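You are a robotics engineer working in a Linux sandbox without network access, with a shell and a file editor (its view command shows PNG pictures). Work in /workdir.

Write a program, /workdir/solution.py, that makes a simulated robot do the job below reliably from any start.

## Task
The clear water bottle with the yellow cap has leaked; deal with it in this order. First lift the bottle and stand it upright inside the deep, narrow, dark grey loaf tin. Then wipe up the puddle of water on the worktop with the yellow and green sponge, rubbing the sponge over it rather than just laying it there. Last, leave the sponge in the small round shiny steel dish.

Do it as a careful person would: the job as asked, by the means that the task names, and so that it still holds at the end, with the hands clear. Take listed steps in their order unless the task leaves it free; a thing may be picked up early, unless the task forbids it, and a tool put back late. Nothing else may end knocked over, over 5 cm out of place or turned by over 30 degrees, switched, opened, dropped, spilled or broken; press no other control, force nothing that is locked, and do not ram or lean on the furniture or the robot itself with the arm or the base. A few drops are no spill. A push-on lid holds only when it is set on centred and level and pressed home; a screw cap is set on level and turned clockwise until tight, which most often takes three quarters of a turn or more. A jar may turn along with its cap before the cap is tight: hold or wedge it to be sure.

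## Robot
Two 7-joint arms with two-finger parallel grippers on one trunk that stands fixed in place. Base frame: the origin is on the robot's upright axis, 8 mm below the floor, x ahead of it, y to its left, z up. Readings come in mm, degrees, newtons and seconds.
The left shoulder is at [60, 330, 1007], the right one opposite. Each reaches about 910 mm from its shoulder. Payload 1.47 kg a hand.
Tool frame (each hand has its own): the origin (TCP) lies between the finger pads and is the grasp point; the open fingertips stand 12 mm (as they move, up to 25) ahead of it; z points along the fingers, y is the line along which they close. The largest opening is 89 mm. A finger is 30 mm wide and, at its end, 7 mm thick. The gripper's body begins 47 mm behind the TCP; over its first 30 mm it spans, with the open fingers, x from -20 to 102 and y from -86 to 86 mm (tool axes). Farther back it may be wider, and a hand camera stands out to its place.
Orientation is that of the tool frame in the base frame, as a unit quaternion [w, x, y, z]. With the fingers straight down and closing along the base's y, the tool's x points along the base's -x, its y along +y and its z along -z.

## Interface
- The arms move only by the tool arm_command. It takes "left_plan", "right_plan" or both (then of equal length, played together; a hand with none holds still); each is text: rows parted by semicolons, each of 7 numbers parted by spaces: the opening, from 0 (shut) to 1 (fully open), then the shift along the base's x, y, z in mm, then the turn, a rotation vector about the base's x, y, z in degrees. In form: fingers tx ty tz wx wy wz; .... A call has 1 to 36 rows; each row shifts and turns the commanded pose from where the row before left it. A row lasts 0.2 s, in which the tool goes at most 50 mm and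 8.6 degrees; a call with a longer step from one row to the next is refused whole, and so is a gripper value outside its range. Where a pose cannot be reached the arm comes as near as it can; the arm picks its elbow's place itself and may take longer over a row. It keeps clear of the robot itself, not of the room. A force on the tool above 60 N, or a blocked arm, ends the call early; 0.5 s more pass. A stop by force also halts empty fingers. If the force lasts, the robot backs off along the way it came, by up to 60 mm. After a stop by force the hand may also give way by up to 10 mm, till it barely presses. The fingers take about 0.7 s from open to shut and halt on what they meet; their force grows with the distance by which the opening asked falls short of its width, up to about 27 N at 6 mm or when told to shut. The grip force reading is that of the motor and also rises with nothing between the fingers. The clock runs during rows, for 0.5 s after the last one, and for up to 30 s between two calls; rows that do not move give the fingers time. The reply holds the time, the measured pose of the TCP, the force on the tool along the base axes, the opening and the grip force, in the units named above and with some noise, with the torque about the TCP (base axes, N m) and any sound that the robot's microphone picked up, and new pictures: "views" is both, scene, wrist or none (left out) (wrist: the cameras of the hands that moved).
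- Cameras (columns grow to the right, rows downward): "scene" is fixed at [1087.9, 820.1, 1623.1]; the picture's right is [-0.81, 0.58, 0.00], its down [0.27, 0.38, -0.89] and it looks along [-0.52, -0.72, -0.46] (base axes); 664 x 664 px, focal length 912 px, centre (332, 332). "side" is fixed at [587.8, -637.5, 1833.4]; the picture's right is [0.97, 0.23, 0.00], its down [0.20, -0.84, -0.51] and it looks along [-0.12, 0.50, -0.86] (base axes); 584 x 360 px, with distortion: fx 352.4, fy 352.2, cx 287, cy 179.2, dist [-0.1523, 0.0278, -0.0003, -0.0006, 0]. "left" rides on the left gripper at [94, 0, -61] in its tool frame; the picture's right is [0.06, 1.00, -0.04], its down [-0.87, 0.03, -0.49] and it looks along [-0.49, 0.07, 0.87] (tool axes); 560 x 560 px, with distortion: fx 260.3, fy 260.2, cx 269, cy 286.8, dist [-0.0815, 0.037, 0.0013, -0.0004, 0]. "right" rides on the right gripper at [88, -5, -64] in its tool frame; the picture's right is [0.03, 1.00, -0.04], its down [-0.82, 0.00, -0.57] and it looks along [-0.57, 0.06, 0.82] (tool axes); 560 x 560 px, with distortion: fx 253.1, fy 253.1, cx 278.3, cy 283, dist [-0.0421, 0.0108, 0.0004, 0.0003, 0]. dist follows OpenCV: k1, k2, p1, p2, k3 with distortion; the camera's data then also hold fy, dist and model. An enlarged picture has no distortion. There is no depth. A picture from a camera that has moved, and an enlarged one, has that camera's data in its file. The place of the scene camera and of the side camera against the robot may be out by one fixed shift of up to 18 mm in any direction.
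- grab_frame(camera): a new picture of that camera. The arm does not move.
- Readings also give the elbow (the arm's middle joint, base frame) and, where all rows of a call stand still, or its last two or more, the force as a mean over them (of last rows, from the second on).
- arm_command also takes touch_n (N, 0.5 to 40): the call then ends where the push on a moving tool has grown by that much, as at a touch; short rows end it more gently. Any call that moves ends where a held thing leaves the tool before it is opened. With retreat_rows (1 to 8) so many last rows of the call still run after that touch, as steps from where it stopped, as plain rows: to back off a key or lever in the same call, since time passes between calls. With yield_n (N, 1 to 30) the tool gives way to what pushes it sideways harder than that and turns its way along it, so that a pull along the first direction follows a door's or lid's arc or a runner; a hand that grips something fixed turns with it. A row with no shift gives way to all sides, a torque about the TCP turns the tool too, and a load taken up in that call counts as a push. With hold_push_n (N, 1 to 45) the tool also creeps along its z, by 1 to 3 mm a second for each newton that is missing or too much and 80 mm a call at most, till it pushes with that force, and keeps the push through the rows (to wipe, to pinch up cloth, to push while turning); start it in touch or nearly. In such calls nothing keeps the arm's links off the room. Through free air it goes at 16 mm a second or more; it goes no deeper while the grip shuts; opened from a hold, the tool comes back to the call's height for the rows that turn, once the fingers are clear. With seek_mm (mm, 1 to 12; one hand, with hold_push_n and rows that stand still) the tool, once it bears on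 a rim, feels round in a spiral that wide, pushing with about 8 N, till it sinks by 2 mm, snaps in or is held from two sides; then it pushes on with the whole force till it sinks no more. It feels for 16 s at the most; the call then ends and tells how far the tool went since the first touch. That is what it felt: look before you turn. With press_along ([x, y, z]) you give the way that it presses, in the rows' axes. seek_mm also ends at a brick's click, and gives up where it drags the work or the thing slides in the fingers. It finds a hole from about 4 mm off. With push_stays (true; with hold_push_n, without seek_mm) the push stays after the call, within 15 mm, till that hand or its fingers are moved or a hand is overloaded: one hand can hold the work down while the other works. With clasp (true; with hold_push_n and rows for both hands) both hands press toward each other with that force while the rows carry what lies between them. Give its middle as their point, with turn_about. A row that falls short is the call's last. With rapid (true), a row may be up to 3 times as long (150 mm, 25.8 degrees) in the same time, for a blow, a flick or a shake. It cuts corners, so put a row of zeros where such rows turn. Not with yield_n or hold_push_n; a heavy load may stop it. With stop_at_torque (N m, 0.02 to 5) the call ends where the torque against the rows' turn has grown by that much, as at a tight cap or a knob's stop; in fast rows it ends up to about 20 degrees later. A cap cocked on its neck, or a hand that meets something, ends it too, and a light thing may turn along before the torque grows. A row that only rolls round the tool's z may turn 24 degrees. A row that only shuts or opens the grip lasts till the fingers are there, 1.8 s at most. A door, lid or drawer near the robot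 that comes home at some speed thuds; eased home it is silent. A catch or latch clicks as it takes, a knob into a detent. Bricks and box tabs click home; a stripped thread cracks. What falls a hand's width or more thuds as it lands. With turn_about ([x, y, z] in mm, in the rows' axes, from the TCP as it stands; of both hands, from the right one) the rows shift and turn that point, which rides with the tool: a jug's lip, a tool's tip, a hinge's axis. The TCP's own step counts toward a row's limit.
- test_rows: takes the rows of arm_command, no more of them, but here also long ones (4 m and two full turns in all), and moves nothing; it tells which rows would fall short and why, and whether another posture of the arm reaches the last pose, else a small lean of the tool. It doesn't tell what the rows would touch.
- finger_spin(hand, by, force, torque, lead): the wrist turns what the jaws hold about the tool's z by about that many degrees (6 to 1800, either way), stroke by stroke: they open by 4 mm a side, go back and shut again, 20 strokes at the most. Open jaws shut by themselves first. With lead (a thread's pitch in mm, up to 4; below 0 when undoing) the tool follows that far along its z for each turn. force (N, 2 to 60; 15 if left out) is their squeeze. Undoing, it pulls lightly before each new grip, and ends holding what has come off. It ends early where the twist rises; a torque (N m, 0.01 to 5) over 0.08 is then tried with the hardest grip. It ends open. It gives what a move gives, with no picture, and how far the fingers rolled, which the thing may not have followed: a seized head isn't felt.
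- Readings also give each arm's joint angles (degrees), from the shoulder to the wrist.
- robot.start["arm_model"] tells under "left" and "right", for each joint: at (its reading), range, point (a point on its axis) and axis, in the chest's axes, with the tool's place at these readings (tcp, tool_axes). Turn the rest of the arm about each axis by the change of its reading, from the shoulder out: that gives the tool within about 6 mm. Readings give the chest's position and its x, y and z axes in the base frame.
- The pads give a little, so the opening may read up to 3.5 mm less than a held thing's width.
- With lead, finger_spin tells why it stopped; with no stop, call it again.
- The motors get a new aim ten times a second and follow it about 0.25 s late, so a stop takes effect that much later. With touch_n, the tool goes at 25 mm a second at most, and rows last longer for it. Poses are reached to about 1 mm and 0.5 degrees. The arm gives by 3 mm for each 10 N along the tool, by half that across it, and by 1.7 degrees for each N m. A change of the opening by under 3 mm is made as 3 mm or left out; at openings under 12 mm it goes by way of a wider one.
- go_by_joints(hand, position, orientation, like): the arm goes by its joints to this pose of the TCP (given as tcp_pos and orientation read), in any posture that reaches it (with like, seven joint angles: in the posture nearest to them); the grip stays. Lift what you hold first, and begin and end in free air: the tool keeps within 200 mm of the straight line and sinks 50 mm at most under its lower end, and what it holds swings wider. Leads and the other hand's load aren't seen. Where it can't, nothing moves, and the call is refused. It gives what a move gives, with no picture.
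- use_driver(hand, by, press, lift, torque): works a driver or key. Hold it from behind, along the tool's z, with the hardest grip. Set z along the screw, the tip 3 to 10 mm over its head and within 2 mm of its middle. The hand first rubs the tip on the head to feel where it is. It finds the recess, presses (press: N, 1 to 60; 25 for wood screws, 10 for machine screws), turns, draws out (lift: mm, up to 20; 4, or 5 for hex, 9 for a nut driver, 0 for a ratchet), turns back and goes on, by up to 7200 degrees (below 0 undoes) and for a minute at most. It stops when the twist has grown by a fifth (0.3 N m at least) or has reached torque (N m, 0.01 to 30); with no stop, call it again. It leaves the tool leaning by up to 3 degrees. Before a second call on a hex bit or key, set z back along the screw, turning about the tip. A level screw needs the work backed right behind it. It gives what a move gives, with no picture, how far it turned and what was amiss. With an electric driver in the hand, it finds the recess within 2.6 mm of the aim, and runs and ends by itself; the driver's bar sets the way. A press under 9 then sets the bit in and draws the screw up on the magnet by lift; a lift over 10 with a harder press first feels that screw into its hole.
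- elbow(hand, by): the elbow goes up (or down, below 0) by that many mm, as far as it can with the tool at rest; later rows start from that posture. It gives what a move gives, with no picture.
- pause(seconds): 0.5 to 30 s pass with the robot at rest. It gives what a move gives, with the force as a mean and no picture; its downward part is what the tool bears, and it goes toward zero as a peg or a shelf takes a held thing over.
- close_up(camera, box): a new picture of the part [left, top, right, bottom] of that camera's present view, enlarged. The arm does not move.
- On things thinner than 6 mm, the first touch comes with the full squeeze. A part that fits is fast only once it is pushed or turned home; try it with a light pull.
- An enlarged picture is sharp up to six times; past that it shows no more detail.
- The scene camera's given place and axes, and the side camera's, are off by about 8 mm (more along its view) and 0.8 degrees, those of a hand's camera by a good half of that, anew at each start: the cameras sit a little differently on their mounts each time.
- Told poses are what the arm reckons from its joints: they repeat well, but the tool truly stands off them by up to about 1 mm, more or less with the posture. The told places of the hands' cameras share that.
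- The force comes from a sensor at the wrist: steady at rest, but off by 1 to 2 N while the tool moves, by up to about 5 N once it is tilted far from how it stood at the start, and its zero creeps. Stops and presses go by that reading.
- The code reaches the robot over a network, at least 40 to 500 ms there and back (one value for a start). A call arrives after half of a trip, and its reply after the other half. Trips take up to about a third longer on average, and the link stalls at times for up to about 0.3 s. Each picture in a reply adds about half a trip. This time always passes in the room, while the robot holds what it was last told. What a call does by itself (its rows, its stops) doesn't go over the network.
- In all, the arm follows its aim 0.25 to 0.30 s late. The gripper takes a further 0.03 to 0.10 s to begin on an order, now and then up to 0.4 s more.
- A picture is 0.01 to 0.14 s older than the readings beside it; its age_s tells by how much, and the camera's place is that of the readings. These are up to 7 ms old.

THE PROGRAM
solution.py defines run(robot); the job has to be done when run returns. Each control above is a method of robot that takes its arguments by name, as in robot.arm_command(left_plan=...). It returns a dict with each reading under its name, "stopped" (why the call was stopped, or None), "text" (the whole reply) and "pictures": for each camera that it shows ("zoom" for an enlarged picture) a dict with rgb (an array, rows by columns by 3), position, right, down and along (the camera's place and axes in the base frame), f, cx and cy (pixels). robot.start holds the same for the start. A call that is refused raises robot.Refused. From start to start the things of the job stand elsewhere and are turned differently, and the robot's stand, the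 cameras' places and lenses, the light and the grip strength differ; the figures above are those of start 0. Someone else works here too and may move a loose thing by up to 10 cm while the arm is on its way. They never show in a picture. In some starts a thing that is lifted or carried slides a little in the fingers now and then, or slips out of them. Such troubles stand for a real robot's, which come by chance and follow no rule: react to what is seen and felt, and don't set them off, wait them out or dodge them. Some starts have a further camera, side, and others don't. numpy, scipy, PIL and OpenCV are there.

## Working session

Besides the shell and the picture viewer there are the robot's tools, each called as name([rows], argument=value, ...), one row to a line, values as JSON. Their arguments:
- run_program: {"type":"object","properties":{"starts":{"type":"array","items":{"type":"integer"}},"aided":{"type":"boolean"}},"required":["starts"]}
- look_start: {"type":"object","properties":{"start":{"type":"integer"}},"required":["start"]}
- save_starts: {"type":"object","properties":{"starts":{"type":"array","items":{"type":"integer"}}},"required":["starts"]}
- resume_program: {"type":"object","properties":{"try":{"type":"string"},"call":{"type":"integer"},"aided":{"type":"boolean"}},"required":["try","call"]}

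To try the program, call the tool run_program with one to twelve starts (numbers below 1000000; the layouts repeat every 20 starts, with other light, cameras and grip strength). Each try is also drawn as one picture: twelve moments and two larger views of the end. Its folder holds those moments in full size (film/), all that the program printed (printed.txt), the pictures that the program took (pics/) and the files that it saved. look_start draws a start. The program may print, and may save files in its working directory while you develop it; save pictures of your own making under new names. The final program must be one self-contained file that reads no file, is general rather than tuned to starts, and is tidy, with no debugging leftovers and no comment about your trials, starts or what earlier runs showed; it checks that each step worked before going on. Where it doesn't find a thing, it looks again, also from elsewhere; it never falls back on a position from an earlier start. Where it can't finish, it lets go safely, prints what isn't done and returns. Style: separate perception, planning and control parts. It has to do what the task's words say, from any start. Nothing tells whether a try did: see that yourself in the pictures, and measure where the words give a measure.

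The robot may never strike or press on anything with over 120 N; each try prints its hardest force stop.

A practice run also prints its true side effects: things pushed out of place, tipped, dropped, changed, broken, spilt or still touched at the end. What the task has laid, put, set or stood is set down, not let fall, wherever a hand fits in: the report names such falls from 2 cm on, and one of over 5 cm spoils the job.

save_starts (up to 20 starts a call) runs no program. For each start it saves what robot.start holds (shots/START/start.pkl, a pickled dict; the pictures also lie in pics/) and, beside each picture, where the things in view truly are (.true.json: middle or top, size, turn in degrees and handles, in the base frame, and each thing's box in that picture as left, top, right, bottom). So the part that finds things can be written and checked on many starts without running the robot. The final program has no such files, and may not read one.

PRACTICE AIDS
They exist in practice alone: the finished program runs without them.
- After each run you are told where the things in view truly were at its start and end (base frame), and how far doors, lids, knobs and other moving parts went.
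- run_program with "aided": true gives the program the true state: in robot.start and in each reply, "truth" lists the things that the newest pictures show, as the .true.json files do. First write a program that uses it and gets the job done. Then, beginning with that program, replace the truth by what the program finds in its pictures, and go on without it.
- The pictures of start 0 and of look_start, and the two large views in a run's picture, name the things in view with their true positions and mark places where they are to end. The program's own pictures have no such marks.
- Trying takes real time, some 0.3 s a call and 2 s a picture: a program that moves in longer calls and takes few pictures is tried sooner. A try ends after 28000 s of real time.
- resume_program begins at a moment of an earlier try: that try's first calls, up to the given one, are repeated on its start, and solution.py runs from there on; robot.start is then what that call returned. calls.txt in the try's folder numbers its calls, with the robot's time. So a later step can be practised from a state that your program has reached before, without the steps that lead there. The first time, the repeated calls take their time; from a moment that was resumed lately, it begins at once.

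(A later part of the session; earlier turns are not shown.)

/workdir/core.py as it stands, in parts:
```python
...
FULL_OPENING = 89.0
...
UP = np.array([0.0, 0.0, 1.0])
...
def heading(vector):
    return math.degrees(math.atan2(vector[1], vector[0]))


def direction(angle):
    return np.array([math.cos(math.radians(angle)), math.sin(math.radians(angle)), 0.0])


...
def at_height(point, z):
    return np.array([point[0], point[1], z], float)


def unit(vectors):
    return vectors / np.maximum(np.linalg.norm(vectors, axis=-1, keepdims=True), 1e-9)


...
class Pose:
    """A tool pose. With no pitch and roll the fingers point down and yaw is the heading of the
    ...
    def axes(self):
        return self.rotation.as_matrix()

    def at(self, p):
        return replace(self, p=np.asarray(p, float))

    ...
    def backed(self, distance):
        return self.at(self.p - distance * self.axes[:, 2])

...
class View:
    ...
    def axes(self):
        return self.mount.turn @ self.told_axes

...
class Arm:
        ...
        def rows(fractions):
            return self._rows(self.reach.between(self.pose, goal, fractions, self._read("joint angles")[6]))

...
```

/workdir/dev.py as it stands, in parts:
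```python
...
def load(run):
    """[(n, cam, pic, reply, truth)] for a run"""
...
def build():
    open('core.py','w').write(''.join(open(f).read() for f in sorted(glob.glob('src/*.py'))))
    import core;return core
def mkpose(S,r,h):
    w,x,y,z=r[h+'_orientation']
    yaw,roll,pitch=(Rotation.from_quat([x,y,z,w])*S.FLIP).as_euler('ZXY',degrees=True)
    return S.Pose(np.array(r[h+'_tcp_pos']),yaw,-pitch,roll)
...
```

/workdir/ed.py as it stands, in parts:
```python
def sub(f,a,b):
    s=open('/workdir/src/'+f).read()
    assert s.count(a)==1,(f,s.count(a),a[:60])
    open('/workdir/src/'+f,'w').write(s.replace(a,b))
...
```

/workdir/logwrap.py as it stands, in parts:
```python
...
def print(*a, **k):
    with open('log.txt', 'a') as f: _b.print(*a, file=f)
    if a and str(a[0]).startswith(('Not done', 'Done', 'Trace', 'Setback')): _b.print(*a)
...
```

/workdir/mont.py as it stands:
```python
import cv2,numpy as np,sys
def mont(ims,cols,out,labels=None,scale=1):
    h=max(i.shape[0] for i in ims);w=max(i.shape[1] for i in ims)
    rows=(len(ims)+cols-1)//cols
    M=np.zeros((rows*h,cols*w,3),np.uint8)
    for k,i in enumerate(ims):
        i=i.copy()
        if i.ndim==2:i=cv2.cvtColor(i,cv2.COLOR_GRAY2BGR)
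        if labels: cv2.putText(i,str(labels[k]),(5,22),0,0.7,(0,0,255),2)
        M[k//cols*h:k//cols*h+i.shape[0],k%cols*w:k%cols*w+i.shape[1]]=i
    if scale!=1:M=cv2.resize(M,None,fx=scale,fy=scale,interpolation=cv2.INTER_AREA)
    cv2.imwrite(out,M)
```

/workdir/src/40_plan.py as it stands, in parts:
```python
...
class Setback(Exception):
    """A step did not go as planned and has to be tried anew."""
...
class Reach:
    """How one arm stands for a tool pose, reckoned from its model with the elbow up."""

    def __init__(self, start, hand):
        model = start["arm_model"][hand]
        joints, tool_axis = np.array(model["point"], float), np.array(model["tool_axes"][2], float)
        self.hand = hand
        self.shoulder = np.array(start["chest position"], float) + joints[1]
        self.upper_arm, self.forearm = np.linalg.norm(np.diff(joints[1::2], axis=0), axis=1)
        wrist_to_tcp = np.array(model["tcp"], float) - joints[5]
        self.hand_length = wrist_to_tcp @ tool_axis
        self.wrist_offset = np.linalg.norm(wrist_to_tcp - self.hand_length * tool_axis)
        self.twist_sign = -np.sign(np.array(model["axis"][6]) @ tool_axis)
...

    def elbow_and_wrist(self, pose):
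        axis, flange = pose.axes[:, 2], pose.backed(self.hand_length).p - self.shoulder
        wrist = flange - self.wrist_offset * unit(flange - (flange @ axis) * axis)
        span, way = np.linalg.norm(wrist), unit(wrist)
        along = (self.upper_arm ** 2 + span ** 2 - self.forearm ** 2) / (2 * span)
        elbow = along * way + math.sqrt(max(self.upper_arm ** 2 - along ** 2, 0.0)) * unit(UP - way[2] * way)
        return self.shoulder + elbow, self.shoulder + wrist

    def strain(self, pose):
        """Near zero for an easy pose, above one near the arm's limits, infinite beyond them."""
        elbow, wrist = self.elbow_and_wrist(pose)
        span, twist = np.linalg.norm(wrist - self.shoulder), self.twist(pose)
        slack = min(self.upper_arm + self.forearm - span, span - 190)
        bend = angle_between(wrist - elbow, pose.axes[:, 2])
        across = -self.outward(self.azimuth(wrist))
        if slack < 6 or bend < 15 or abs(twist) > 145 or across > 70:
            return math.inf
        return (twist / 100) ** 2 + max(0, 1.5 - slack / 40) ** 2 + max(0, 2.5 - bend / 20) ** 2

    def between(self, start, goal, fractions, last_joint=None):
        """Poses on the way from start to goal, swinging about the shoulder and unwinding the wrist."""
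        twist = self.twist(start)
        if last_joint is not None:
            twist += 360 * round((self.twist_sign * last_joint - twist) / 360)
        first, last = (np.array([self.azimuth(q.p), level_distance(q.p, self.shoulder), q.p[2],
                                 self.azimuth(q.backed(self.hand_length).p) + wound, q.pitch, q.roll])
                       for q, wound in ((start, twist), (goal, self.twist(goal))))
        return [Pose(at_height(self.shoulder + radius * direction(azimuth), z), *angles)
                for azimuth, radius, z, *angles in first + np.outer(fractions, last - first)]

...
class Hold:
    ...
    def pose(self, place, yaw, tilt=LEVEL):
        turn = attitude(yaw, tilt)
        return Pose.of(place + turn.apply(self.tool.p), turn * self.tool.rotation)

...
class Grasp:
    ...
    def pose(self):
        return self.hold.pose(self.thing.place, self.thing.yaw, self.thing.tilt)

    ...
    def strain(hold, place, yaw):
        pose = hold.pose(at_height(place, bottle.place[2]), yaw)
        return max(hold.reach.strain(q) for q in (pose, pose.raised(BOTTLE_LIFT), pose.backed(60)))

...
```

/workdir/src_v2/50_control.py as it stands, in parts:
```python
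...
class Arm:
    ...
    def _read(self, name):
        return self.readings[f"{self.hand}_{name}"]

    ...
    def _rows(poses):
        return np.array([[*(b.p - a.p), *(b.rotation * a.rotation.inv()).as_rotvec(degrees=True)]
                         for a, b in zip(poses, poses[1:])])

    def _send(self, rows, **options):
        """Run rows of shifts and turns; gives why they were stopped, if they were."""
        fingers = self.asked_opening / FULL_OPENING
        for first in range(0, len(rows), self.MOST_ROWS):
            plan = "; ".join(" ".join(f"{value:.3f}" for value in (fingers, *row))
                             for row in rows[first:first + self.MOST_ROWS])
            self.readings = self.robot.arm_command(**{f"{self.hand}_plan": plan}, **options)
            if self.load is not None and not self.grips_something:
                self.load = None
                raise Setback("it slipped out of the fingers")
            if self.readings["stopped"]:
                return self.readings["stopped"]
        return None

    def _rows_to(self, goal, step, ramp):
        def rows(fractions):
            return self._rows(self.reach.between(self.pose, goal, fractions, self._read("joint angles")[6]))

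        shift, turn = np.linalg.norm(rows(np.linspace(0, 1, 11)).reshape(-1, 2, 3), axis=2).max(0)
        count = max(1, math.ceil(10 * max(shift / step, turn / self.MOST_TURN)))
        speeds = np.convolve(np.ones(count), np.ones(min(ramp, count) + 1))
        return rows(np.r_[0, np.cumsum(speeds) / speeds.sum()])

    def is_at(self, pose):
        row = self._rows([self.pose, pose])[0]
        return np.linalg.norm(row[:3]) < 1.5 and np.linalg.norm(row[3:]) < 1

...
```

```bash
cd /workdir && f(){ cat runs/$1/log.txt | sed -e 's/ J [-0-9 ]*/ /' | cut -c1-140; }; f 016_start211 | awk '/sponge is not where/{c=1} c' | grep -E "grab|relocate|search|triang|Setback|shows|->|touch_n| o [0-5]" | head -60; echo; f 016_start211 | grep -E -B1 "Dish" | head -14; echo; f 016_start215 | grep -v grab | grep -B3 "Setback: \(it slipped\|the cap\)" | head -9
```

```text
Setback: the sponge is not where it was
# 83 grab_frame left
    relocate Puddle False [521.5  77.9 908.9] merit 0.032
# 86 grab_frame left
    relocate Puddle False [521.5  77.9 908.9] merit 0.032
# 89 grab_frame left
    relocate Puddle False [521.5  77.9 908.9] merit 0.032
# 92 grab_frame left
    relocate Dish False [565.2 375.3 908.9] 0.0 1.01 merit 0.191
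# 95 grab_frame left
    relocate Dish False [565.2 375.3 908.9] 0.0 1.01 merit 0.191
# 98 grab_frame left
    relocate Dish False [565.2 375.3 908.9] 0.0 1.01 merit 0.191
Setback: the dish is not where it was
# 101 grab_frame left
    relocate Puddle True [521.9  78.2 908.9] merit 0.029
# 104 grab_frame left
# 108 grab_frame right
    search Dish None None merit 0.191
# 112 grab_frame right
# 116 grab_frame left
    search Dish None None merit 0.191
# 119 grab_frame left
# 123 grab_frame right
    search Dish None None merit 0.191
# 127 grab_frame right
# 131 grab_frame left
    search Dish None [565.  376.5 908.9] 0.0 1.01 merit 0.187
# 134 grab_frame left
    relocate Dish True [565.  375.7 908.9] 0.0 1.01 merit 0.195
# 137 grab_frame left
    relocate Sponge True [778.6 121.7 909.6] 99.56 [0. 0.] [92.98 64.14 32.03] merit 0.029
# 140 grab_frame left
    triangulate Sponge True [778.4 122.4 911. ] 99.43 [0. 0.] [92.69 63.83 32.02] merit 0.029
    relocate Tin True [499.5 -98.2 911. ] 174.15 0.96 merit 0.201
    relocate Dish True [566.  374.9 911. ] 0.0 1.0 merit 0.199
    relocate Puddle True [523.9  78.2 911. ] merit 0.028
# 143 grab_frame left
    triangulate Sponge True [778.5 122.1 910.3] 99.46 [0. 0.] [93.09 63.95 32.01] merit 0.029
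# 146 273.1 l [741.9, 243.8, 1099.3] ypr -55 22 -0 F [0.3, 0.7, -0.3] o 81.9 0.1 touch_n 
# 147 274.7 l [745.8, 234.9, 1089.2] ypr -57 23 -0 F [0.0, 0.9, -0.3] o 81.9 0.1 touch_n 
# 148 grab_frame left
    Sponge shows_in True
# 149 276.9 l [745.8, 235.1, 1089.2] ypr -57 23 -0 F [0.0, 1.0, 0.3] o 42.2 0.0 
Setback: the fingers closed on nothing
# 154 grab_frame left
    relocate Puddle True [522.2  77.6 911. ] merit 0.032
# 156 grab_frame left
    relocate Dish True [565.3 374.9 911. ] 0.0 1.01 merit 0.195
# 158 grab_frame left
    relocate Sponge True [778.6 122.5 911.1] 98.92 [0. 0.] [92.85 63.64 31.96] merit 0.029
# 160 grab_frame left
    triangulate Sponge True [778.7 121.7 909.4] 99.47 [0. 0.] [93.52 63.97 31.9 ] merit 0.031
    relocate Tin True [499.5 -98.2 909.4] 174.15 0.97 merit 0.202
    relocate Dish True [565.3 374.9 909.4] 0.0 1.01 merit 0.197
    relocate Puddle True [522.2  77.6 909.4] merit 0.032
# 163 grab_frame left
    triangulate Sponge True [778.7 121.9 909.6] 99.46 [0. 0.] [93.76 64.14 31.8 ] merit 0.032
# 165 309.1 l [775.6, 127.0, 945.1] ypr -63 30 0 F [0.5, 1.0, 0.2] o 88.7 0.1 touch_n 
# 166 grab_frame left

    search Puddle None [524.   79.6 914. ] merit 0.029
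    search Dish None [568.1 374.7 914. ] 0.0 1.0 merit 0.195
--
# 60 grab_frame left
    relocate Dish True [565.9 375.3 914. ] 0.0 0.99 merit 0.191
--
    relocate Tin True [499.5 -98.2 908.9] 174.5 0.97 merit 0.201
    relocate Dish True [565.2 375.3 908.9] 0.0 1.01 merit 0.191
--
# 92 grab_frame left
    relocate Dish False [565.2 375.3 908.9] 0.0 1.01 merit 0.191
--
# 95 grab_frame left
    relocate Dish False [565.2 375.3 908.9] 0.0 1.01 merit 0.191

# 50 115.9 r [605.4, -453.3, 1106.8] ypr -15 15 -0 F [0.2, -0.4, 0.0] o 88.7 0.0 touch_n 
# 52 117.6 r [605.3, -453.4, 1107.1] ypr -15 15 -0 F [-0.2, -0.7, 0.1] o 29.9 27.4 
# 53 119.2 r [605.8, -453.5, 1174.3] ypr -15 15 -0 F [-0.2, -0.2, -0.9] o 0.0 22.3 stopped in row 6 (right hand): the held thing left the to
Setback: it slipped out of the fingers
--
# 69 144.2 r [607.5, -455.0, 1204.3] ypr -15 15 -0 F [-0.1, -0.3, -4.7] o 30.4 28.0 
#    -> water bottle [607.0, -455.0, 1082.0] -168.0 0
    Job bottle_rise 64.0927067760208
Setback: the cap has slid down to the fingertips
```

```bash
cd /workdir && grep -E "^# (6[6-9]|7[0-9]|8[0-9]|9[0-9]|10[0-3]|13[5-9]|14[0-9]|15[0-3]|16[1-5]) [0-9]" runs/016_start211/log.txt | sed -e 's/ F \[[^]]*\]//' | cut -c1-170; python - <<'E'
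import pickle
rec=pickle.load(open('/workdir/runs/016_start211/rec.pkl','rb'))
print({k:v for k,v in rec[146][3].items() if k not in('truth','pictures')})
print(rec[0][3]['arm_model']['left']['range'])
E
```

```text
# 66 160.1 r [319.8, -480.8, 1266.4] ypr -30 0 0 o 88.4 0.0 J -12 -21 -11 86 -4 114 5 
# 67 164.9 l [680.2, 147.9, 1110.7] ypr -16 20 0 o 88.7 0.1 J 10 18 7 76 -3 65 1 
# 69 168.8 l [643.1, 32.1, 1064.8] ypr 34 40 -0 o 88.7 0.1 J 39 24 -1 79 -40 68 85 
# 71 176.4 l [756.8, 180.3, 1044.5] ypr -80 30 6 o 88.7 0.1 J -11 43 29 53 6 71 -74 
# 72 177.6 l [761.5, 170.1, 1023.4] ypr -80 30 6 o 88.7 0.0 J -10 45 29 54 6 68 -74 
# 74 179.7 l [761.6, 170.2, 1024.1] ypr -80 30 6 o 81.9 0.0 J -10 45 29 54 6 68 -74 
# 75 181.3 l [789.7, 141.1, 1015.1] ypr -80 30 6 o 81.9 0.0 J 1 63 26 21 2 81 -71 
# 76 184.4 l [797.6, 117.4, 975.0] ypr -80 30 6 o 81.9 0.0 J 2 65 27 25 1 75 -71 touch_n 
# 78 186.3 l [796.4, 118.1, 983.0] ypr -80 30 6 o 81.9 0.0 J 3 66 27 21 1 77 -70 
# 79 187.7 l [796.4, 118.3, 983.1] ypr -80 30 6 o 88.7 0.1 J 3 66 27 21 1 77 -70 
# 80 189.9 l [782.0, 152.3, 1043.3] ypr -80 30 6 o 88.7 0.0 J 0 60 28 22 1 83 -70 
# 81 191.1 l [761.8, 145.3, 1050.7] ypr -77 29 6 o 88.7 0.1 J 8 71 26 -3 -1 95 -66 
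# 82 192.1 l [760.8, 144.0, 1052.4] ypr -77 29 5 o 88.7 0.2 J 8 71 26 -2 -1 95 -65 
# 84 193.7 l [759.4, 142.4, 1053.5] ypr -76 29 5 o 88.7 0.1 J 8 71 26 -3 -1 95 -64 
# 85 194.7 l [758.7, 140.9, 1055.2] ypr -76 29 5 o 88.7 0.1 J 8 70 25 -2 -1 95 -63 
# 87 196.6 l [753.3, 142.3, 1060.9] ypr -76 28 4 o 88.7 0.1 J 8 70 25 -3 -1 97 -63 
# 88 197.9 l [747.3, 143.6, 1067.9] ypr -77 28 4 o 88.7 0.0 J 8 69 25 -3 -1 98 -63 
# 90 199.5 l [746.9, 144.9, 1067.2] ypr -76 28 4 o 88.7 0.1 J 8 70 25 -4 -1 98 -63 
# 91 200.8 l [746.3, 146.3, 1069.5] ypr -76 28 4 o 88.7 0.0 J 8 69 25 -3 -1 99 -63 
# 93 202.4 l [746.3, 147.5, 1070.5] ypr -75 27 4 o 88.7 0.1 J 8 69 25 -3 -1 99 -62 
# 94 203.5 l [746.3, 148.3, 1071.7] ypr -74 27 3 o 88.7 0.1 J 8 68 25 -2 -1 98 -61 
# 96 205.3 l [744.3, 158.1, 1075.8] ypr -74 27 3 o 88.7 0.0 J 7 68 25 -3 -1 100 -61 
# 97 206.5 l [742.5, 168.0, 1079.5] ypr -74 27 3 o 88.7 0.0 J 6 68 25 -3 -1 101 -61 
# 99 208.2 l [740.7, 166.6, 1080.6] ypr -73 27 3 o 88.7 0.1 J 7 68 25 -4 -1 101 -61 
# 100 209.2 l [740.0, 165.6, 1081.6] ypr -73 26 2 o 88.7 0.1 J 6 67 25 -3 -1 101 -60 
# 102 211.0 l [739.1, 174.9, 1086.2] ypr -72 26 2 o 88.7 0.1 J 6 67 25 -2 -2 101 -59 
# 103 212.0 l [738.8, 179.5, 1088.3] ypr -71 26 2 o 88.7 0.1 J 5 67 24 -3 -2 102 -59 
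# 135 257.8 l [709.1, 307.1, 1145.1] ypr -46 20 -2 o 88.7 0.0 J -2 59 24 -3 -7 110 -41 
# 136 259.0 l [711.7, 298.7, 1144.0] ypr -44 20 -2 o 88.7 0.1 J -2 59 24 -2 -8 110 -39 
# 138 261.0 l [713.5, 292.3, 1144.4] ypr -43 20 -2 o 88.7 0.0 J -1 59 23 -3 -8 109 -37 
# 139 262.2 l [715.1, 286.7, 1143.7] ypr -41 20 -2 o 88.7 0.1 J 0 60 23 -4 -8 109 -35 
# 141 266.7 l [723.7, 273.5, 1132.3] ypr -46 21 -1 o 88.7 0.1 J 0 61 23 -4 -8 107 -39 
# 142 267.9 l [729.7, 264.8, 1124.0] ypr -49 21 -1 o 88.7 0.0 J 0 62 24 -2 -7 106 -42 
# 144 270.0 l [729.8, 265.0, 1123.3] ypr -49 21 -1 o 81.9 0.1 J 0 62 24 -3 -7 106 -42 
# 145 271.3 l [735.3, 254.7, 1113.8] ypr -52 22 -0 o 81.9 0.0 J 1 63 24 -2 -7 105 -45 
# 146 273.1 l [741.9, 243.8, 1099.3] ypr -55 22 -0 o 81.9 0.1 J 2 65 25 -2 -6 103 -47 touch_n 
# 147 274.7 l [745.8, 234.9, 1089.2] ypr -57 23 -0 o 81.9 0.1 J 2 66 25 -2 -6 102 -49 touch_n 
# 149 276.9 l [745.8, 235.1, 1089.2] ypr -57 23 -0 o 42.2 0.0 J 2 66 25 -2 -6 102 -49 
# 150 278.5 l [745.8, 235.1, 1089.2] ypr -57 23 -0 o 81.9 0.1 J 2 66 25 -2 -6 102 -49 
# 151 280.5 l [745.1, 234.8, 1125.2] ypr -57 23 -0 o 81.9 0.0 J -5 49 27 24 -3 92 -47 
# 152 281.9 l [745.4, 234.7, 1125.1] ypr -57 23 -0 o 88.7 0.0 J -5 49 27 24 -3 92 -47 
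# 153 285.4 l [431.5, 129.6, 1149.2] ypr -28 20 -0 o 88.7 0.1 J -15 -32 31 117 22 70 -17 
# 161 302.0 l [749.5, 177.2, 1044.5] ypr -63 30 -0 o 88.7 0.0 J -27 48 60 64 -20 65 -43 
# 162 303.2 l [755.7, 166.6, 1022.1] ypr -63 30 -0 o 88.7 0.0 J -26 49 59 64 -21 62 -43 
# 164 305.0 l [758.2, 162.2, 1013.3] ypr -63 30 -0 o 88.7 0.1 J -25 50 58 64 -21 61 -42 
# 165 309.1 l [775.6, 127.0, 945.1] ypr -63 30 0 o 88.7 0.1 J -19 56 54 64 -24 54 -41 touch_n 
{'stopped': None, 'time': 273.1, 'left_tcp_pos': [741.9, 243.8, 1099.3], 'left_orientation': [0.093, 0.87, -0.452, 0.171], 'left_ft_force': [0.3, 0.7, -0.3], 'left_torque': [-0.1, 0.03, -0.03], 'left_opening': 81.9, 'left_grip_force': 0.1, 'left_joint angles': [2.0, 65.0, 25.0, -2.8, -6.7, 103.7, -47.5], 'left_elbow': [344.9, 298.1, 1088.1], 'left hand out of reach, approached as far as the arm can': 'row 5 (row 5: joint 4 at its end (1 is at the shoulder); short by 6.0 mm and 1.0 degrees)', 'right_tcp_pos': [320.5, -480.0, 1266.9], 'right_orientation': [0.001, 0.966, -0.259, 0.001], 'right_ft_force': [-0.3, -0.5, 0.3], 'right_torque': [0.08, -0.05, -0.01], 'right_opening': 88.4, 'right_grip_force': 0.0, 'right_joint angles': [-15.5, -21.1, -9.0, 85.9, -3.7, 114.8, 4.5], 'right_elbow': [3.1, -323.0, 1299.1], "left joints allow a turn about the tool's z of": [120.0, -220.0], 'chest position': [-0.1, 0.0, 1006.9], 'chest axes': [[1.0, 0.0, 0.0], [0.0, 1.0, 0.0], [0.0, 0.0, 1.0]]}
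[[-175.0, 175.0], [-116.0, 118.0], [-175.0, 175.0], [-3.0, 181.0], [-175.0, 175.0], [-95.0, 178.0], [-175.0, 175.0]]
```

```bash
cd /workdir && export OMP_NUM_THREADS=1 OPENBLAS_NUM_THREADS=1 && cat > t_reach.py <<'E'
from dev import *
import collections
S=build();keys=collections.Counter();X=[]
for run in sorted(sum([glob.glob('runs/'+a+'*') for a in sys.argv[1:]],[])):
    if not os.path.exists(run+'/rec.pkl'): continue
    rec=pickle.load(open(run+'/rec.pkl','rb'));st=rec[0][3];R={h:S.Reach(st,h) for h in('left','right')};last=st;j4=999;miss=[];msg=[]
    for n,name,k,r in rec[1:]:
        if name!='arm_command': continue
        h='left' if 'left_plan' in k else 'right';rows=np.array([[float(x) for x in a.split()] for a in k[h+'_plan'].split(';')])
        e=np.linalg.norm(np.array(last[h+'_tcp_pos'])+rows[:,1:4].sum(0)-r[h+'_tcp_pos']);last=r;J=r[h+'_joint angles'];j4=min(j4,J[3])
        q=mkpose(S,r,h);sl=R[h].upper_arm+R[h].forearm-np.linalg.norm(R[h].elbow_and_wrist(q)[1]-R[h].shoulder);X.append((J[3],sl))
        if not r['stopped'] and 'hold_push_n' not in k: miss.append((round(e),n))
        for a in r:
            if not a.startswith(('left_','right_','chest')): keys[a]+=1
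            if 'reach' in a or 'clear' in a: msg.append((n,r[a][:90]))
    if j4<50 or max(miss)[0]>3 or msg: print(run[5:],j4,sorted(miss)[-3:],msg[:1])
print(keys);X=np.array(X)
for lo in (-5,15,25,35,40,45,50,55,60,70): 
    m=(X[:,0]>=lo)&(X[:,0]<lo+5+5*(lo<30))
    if m.any(): print(lo,m.sum(),X[m,1].min().round(),X[m,1].max().round())
E
python t_reach.py 009 010 011 012 015 016
```

```text
009_start1 56.9 [(4, 69), (4, 70), (5, 80)] []
009_start2 62.3 [(4, 45), (4, 46), (5, 57)] []
009_start3 35.5 [(4, 45), (4, 57), (5, 46)] []
009_start5 70.2 [(3, 46), (4, 45), (5, 57)] []
009_start6 75.0 [(3, 55), (4, 44), (4, 45)] []
009_start7 53.6 [(3, 65), (4, 44), (4, 76)] []
009_start8 35.8 [(4, 92), (4, 105), (4, 131)] []
009_start9 67.9 [(4, 67), (4, 68), (4, 79)] []
010_start11 34.4 [(3, 82), (4, 59), (4, 60)] []
010_start12 64.2 [(3, 72), (4, 51), (4, 52)] []
010_start13 70.6 [(3, 43), (3, 44), (4, 65)] []
010_start16 48.7 [(3, 46), (3, 66), (4, 47)] []
010_start18 55.8 [(4, 45), (4, 46), (4, 69)] []
010_start19 49.3 [(3, 56), (3, 57), (4, 79)] []
010_start27 68.1 [(3, 45), (3, 68), (4, 46)] []
011_start15 39.7 [(3, 83), (3, 95), (4, 82)] []
011_start22 20.7 [(3, 70), (3, 71), (3, 83)] []
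011_start28 55.2 [(3, 101), (3, 114), (4, 102)] []
011_start41 51.0 [(4, 82), (4, 100), (4, 113)] []
011_start44 66.1 [(1, 139), (3, 64), (4, 63)] []
011_start47 74.0 [(1, 150), (3, 72), (4, 73)] []
011_start50 33.1 [(3, 75), (3, 87), (4, 74)] []
011_start53 63.5 [(4, 71), (4, 93), (4, 105)] []
012_start60 19.3 [(2, 50), (2, 90), (47, 97)] [(97, 'row 2 (row 2: the arm is stretched; short by 6.0 mm and 0.0 degrees)')]
012_start61 70.7 [(3, 52), (3, 53), (4, 75)] []
012_start62 16.4 [(3, 46), (3, 67), (10, 40)] [(40, 'row 29 (row 29: the arm is stretched; short by 10.0 mm and 0.0 degrees)')]
012_start63 58.3 [(2, 9), (2, 108), (4, 97)] []
012_start65 69.4 [(2, 83), (4, 60), (4, 61)] []
012_start66 85.3 [(4, 46), (4, 47), (4, 69)] []
015_start200 21.6 [(3, 47), (4, 48), (4, 70)] []
015_start201 52.8 [(3, 46), (3, 47), (4, 69)] []
015_start203 52.3 [(4, 47), (4, 48), (5, 70)] []
015_start204 65.0 [(3, 61), (4, 60), (4, 83)] []
015_start206 78.9 [(3, 64), (4, 63), (4, 86)] []
015_start208 78.1 [(3, 60), (3, 81), (4, 59)] []
015_start210 50.1 [(3, 66), (3, 90), (4, 67)] []
016_start211 -4.2 [(570, 129), (752, 115), (759, 114)] [(75, 'row 4 (row 4: the arm is stretched; short by 6.0 mm and 0.0 degrees)')]
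016_start212 68.2 [(3, 96), (4, 97), (4, 109)] []
016_start213 58.6 [(3, 81), (4, 82), (4, 94)] []
016_start215 56.6 [(3, 145), (4, 131), (4, 132)] []
016_start217 55.5 [(4, 86), (4, 98), (5, 85)] []
016_start219 45.0 [(3, 93), (4, 94), (5, 106)] []
Counter({'stopped': 4833, 'time': 4833, 'truth': 4833, 'pictures': 4833, "left joints allow a turn about the tool's z of": 2906, "right joints allow a turn about the tool's z of": 1927, 'left hand out of reach, approached as far as the arm can': 46, 'stopped in row 30 (right hand)': 42, 'stopped in row 5 (left hand)': 25, 'stopped in row 31 (right hand)': 22, 'stopped in row 18 (left hand)': 20, 'stopped in row 17 (left hand)': 20, 'stopped in row 6 (left hand)': 16, 'stopped in row 29 (right hand)': 10, 'stopped in row 6 (right hand)': 10, 'stopped in row 4 (left hand)': 9, 'stopped in row 16 (left hand)': 9, 'heard': 5, 'stopped in row 7 (left hand)': 4, 'stopped in row 17 (right hand)': 4, 'stopped in row 5 (right hand)': 4, 'stopped in row 13 (right hand)': 4, 'stopped in row 31 (left hand)': 3, 'stopped in row 19 (left hand)': 3, 'stopped in row 9 (left hand)': 3, 'stopped in row 12 (right hand)': 3, 'stopped in row 22 (right hand)': 2, 'stopped in row 11 (left hand)': 2, 'stopped in row 8 (left hand)': 2, 'stopped in row 4 (right hand)': 2, 'stopped in row 10 (left hand)': 2, 'stopped in row 11 (right hand)': 1, 'stopped in row 1 (left hand)': 1, 'right hand out of reach, approached as far as the arm can': 1, 'stopped in row 25 (right hand)': 1, 'stopped in row 15 (left hand)': 1, 'stopped in row 18 (right hand)': 1, 'stopped in row 7 (right hand)': 1, 'stopped in row 16 (right hand)': 1, 'stopped in row 21 (right hand)': 1, 'stopped in row 28 (right hand)': 1, 'stopped in row 32 (right hand)': 1})
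-5 44 16.0 18.0
15 13 -0.0 2.0
25 4 0.0 3.0
35 8 4.0 7.0
40 14 8.0 12.0
45 18 12.0 20.0
50 41 18.0 26.0
55 56 25.0 37.0
60 54 34.0 49.0
70 148 53.0 72.0
```

```bash
cd /workdir && for r in 011_start22 012_start62 015_start200 011_start50 010_start11 009_start3; do echo $r; grep -E "^# [0-9]+ [0-9]" runs/$r/log.txt | sed -e 's/ F \[[^]]*\]//' | awk '{for(i=1;i<=NF;i++) if($i=="J") j=$(i+4); if(j<36){print p; print $0; f=1} else if(f){print $0; f=0}; p=$0}' | uniq | cut -c1-110; done; grep -h -o "('heard.*" runs/01[0-6]*/log.txt | cut -c1-120
```

```text
011_start22
# 52 123.4 l [752.7, 114.4, 1012.1] ypr -41 10 7 o 88.8 0.0 J 12 50 14 38 -14 79 -20 
# 53 124.8 l [744.1, 115.4, 1047.7] ypr -41 10 7 o 88.8 0.0 J 15 57 13 20 -14 90 -21 
# 54 128.0 l [456.3, 88.6, 1153.2] ypr -32 20 0 o 88.8 0.1 J 17 -17 11 110 4 67 -3 
012_start62
# 39 94.4 l [319.4, 480.0, 1266.3] ypr 30 -0 0 o 88.8 0.0 J 7 -23 -22 85 -9 116 12 
# 40 101.0 r [438.0, 205.6, 1193.2] ypr -25 50 7 o 88.8 0.0 J 69 53 23 16 -73 108 85 
# 41 103.8 r [643.6, 139.4, 1009.1] ypr -25 50 7 o 88.8 0.0 J 41 46 17 57 -64 71 100 
015_start200
# 38 97.6 l [605.2, 6.1, 1068.9] ypr 30 40 0 o 88.7 0.1 J 41 19 1 84 -42 68 86 
# 40 105.0 l [736.8, 139.7, 1059.3] ypr -96 30 6 o 88.7 0.0 J -2 52 26 33 8 87 -84 
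# 41 106.2 l [738.4, 129.4, 1039.1] ypr -95 30 6 o 88.7 0.1 J -3 50 26 40 9 82 -85 
# 48 119.2 l [741.4, 83.5, 976.5] ypr -96 30 6 o 42.5 5.2 J 0 51 26 49 9 71 -85 
# 49 123.8 l [737.5, 131.9, 1059.4] ypr -96 30 6 o 42.5 4.8 J 1 58 25 21 7 92 -83 
# 50 127.9 l [522.6, 16.9, 1059.2] ypr -0 30 0 o 42.5 4.6 J 19 -1 20 113 -25 47 53 
011_start50
# 66 146.7 l [319.5, 480.6, 1266.4] ypr 30 -0 -0 o 88.8 0.1 J -28 -20 -1 86 0 114 0 
# 67 151.7 r [575.1, -19.5, 1192.7] ypr 66 10 -0 o 88.8 0.0 J 31 34 -6 33 10 105 -36 
# 68 153.9 r [586.4, 6.1, 1034.7] ypr 66 10 0 o 88.8 0.1 J 37 23 -8 77 10 71 -39 
010_start11
# 60 153.3 l [776.4, 125.2, 962.4] ypr -81 20 7 o 42.8 5.2 J 3 53 17 45 1 69 -69 
# 61 157.6 l [762.7, 152.3, 1042.3] ypr -81 20 7 o 42.8 5.6 J 2 51 17 34 2 81 -69 
# 62 161.2 l [494.2, 105.0, 1042.3] ypr -45 20 -0 o 42.8 5.3 J 3 -12 20 123 15 50 -30 
009_start3
# 45 105.6 l [795.6, 54.9, 950.7] ypr -32 20 7 o 44.1 5.8 J 17 57 8 39 -11 61 -8 
# 46 107.1 l [795.2, 55.6, 961.0] ypr -32 20 7 o 43.7 4.2 J 18 59 8 35 -11 65 -9 
# 47 111.3 l [763.3, 63.1, 1047.8] ypr -32 20 7 o 43.7 4.8 J 17 48 9 40 -10 70 -8 
('heard', 'thud')
('heard', 'thud')
('heard', 'thud')
('heard', 'thud')
('heard', 'thud')
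```

```bash
cd /workdir && export OMP_NUM_THREADS=1 OPENBLAS_NUM_THREADS=1 && python - <<'E'
from ed import *
between('40_plan.py','    def elbow_and_wrist(','    def strain(','''    def wrist(self, pose):
        """Where the wrist is, from the shoulder."""
        axis, flange = pose.axes[:, 2], pose.backed(self.hand_length).p - self.shoulder
        return flange - self.wrist_offset * unit(flange - (flange @ axis) * axis)

    def elbow_and_wrist(self, pose):
        wrist = self.wrist(pose)
        span, way = np.linalg.norm(wrist), unit(wrist)
        along = (self.upper_arm ** 2 + span ** 2 - self.forearm ** 2) / (2 * span)
        elbow = along * way + math.sqrt(max(self.upper_arm ** 2 - along ** 2, 0.0)) * unit(UP - way[2] * way)
        return self.shoulder + elbow, self.shoulder + wrist

    def within(self, pose):
        """The pose, drawn level toward the shoulder if need be: an arm stretched straight can lock."""
        wrist, longest = self.wrist(pose), self.upper_arm + self.forearm - self.LEAST_SLACK
        excess = math.hypot(*wrist[:2]) - math.sqrt(max(longest ** 2 - wrist[2] ** 2, 0.0))
        return pose.at(pose.p - excess * direction(heading(wrist))) if excess > 0 else pose

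''')
sub('40_plan.py','''with the elbow up."""

''','''with the elbow up."""
    LEAST_SLACK = 5.0

''')
sub('40_plan.py','if slack < 6 or','if slack < self.LEAST_SLACK + 3 or')
sub('40_plan.py','''        return [Pose(at_height(self.shoulder + radius * direction(azimuth), z), *angles)
''','''        return [self.within(Pose(at_height(self.shoulder + radius * direction(azimuth), z), *angles))
''')
between('50_control.py','    def _send(','    def is_at(','''    def _send(self, rows, **options):
        """Run rows of shifts and turns; gives why they were stopped, if they were."""
        fingers = self.asked_opening / FULL_OPENING
        for part in np.split(rows, range(self.MOST_ROWS, len(rows), self.MOST_ROWS)):
            aim = self.pose.p + part[:, :3].sum(0)
            plan = "; ".join(" ".join(f"{value:.3f}" for value in (fingers, *row)) for row in part)
            self.readings = self.robot.arm_command(**{f"{self.hand}_plan": plan}, **options)
            if self.load is not None and not self.grips_something:
                self.load = None
                raise Setback("it slipped out of the fingers")
            if self.readings["stopped"]:
                return self.readings["stopped"]
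            if np.linalg.norm(self.pose.p - aim) > 20:
                raise Setback("the arm fell short")
        return None

    def _rows_to(self, goal, step, ramp):
        def rows(speeds):
            way = self.reach.between(self.pose, goal, np.cumsum(speeds) / speeds.sum(), self._read("joint angles")[6])
            return self._rows([self.pose, *way])

        shift, turn = np.linalg.norm(rows(np.ones(10)).reshape(-1, 2, 3), axis=2).max(0)
        count = max(1, math.ceil(10 * max(shift / step, turn / self.MOST_TURN)))
        return rows(np.convolve(np.ones(count), np.ones(min(ramp, count) + 1)))

''')
E
sh mk.sh; python - <<'E'
from dev import *
# how far do rub calls end from their aim?
E=[]
for run in glob.glob('runs/01[256]_*'):
    rec=pickle.load(open(run+'/rec.pkl','rb'));last=rec[0][3]
    for n,name,k,r in rec[1:]:
        if name!='arm_command': continue
        h='left' if 'left_plan' in k else 'right';rows=np.array([[float(x) for x in a.split()] for a in k[h+'_plan'].split(';')])
        if 'hold_push_n' in k: E.append(np.linalg.norm(np.array(last[h+'_tcp_pos'])+rows[:,1:4].sum(0)-r[h+'_tcp_pos']))
        last=r
print(np.percentile(E,[50,90,99,100]))
E
```

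```text
1563 core.py
[2.1 4.2 5.6 6.6]
```

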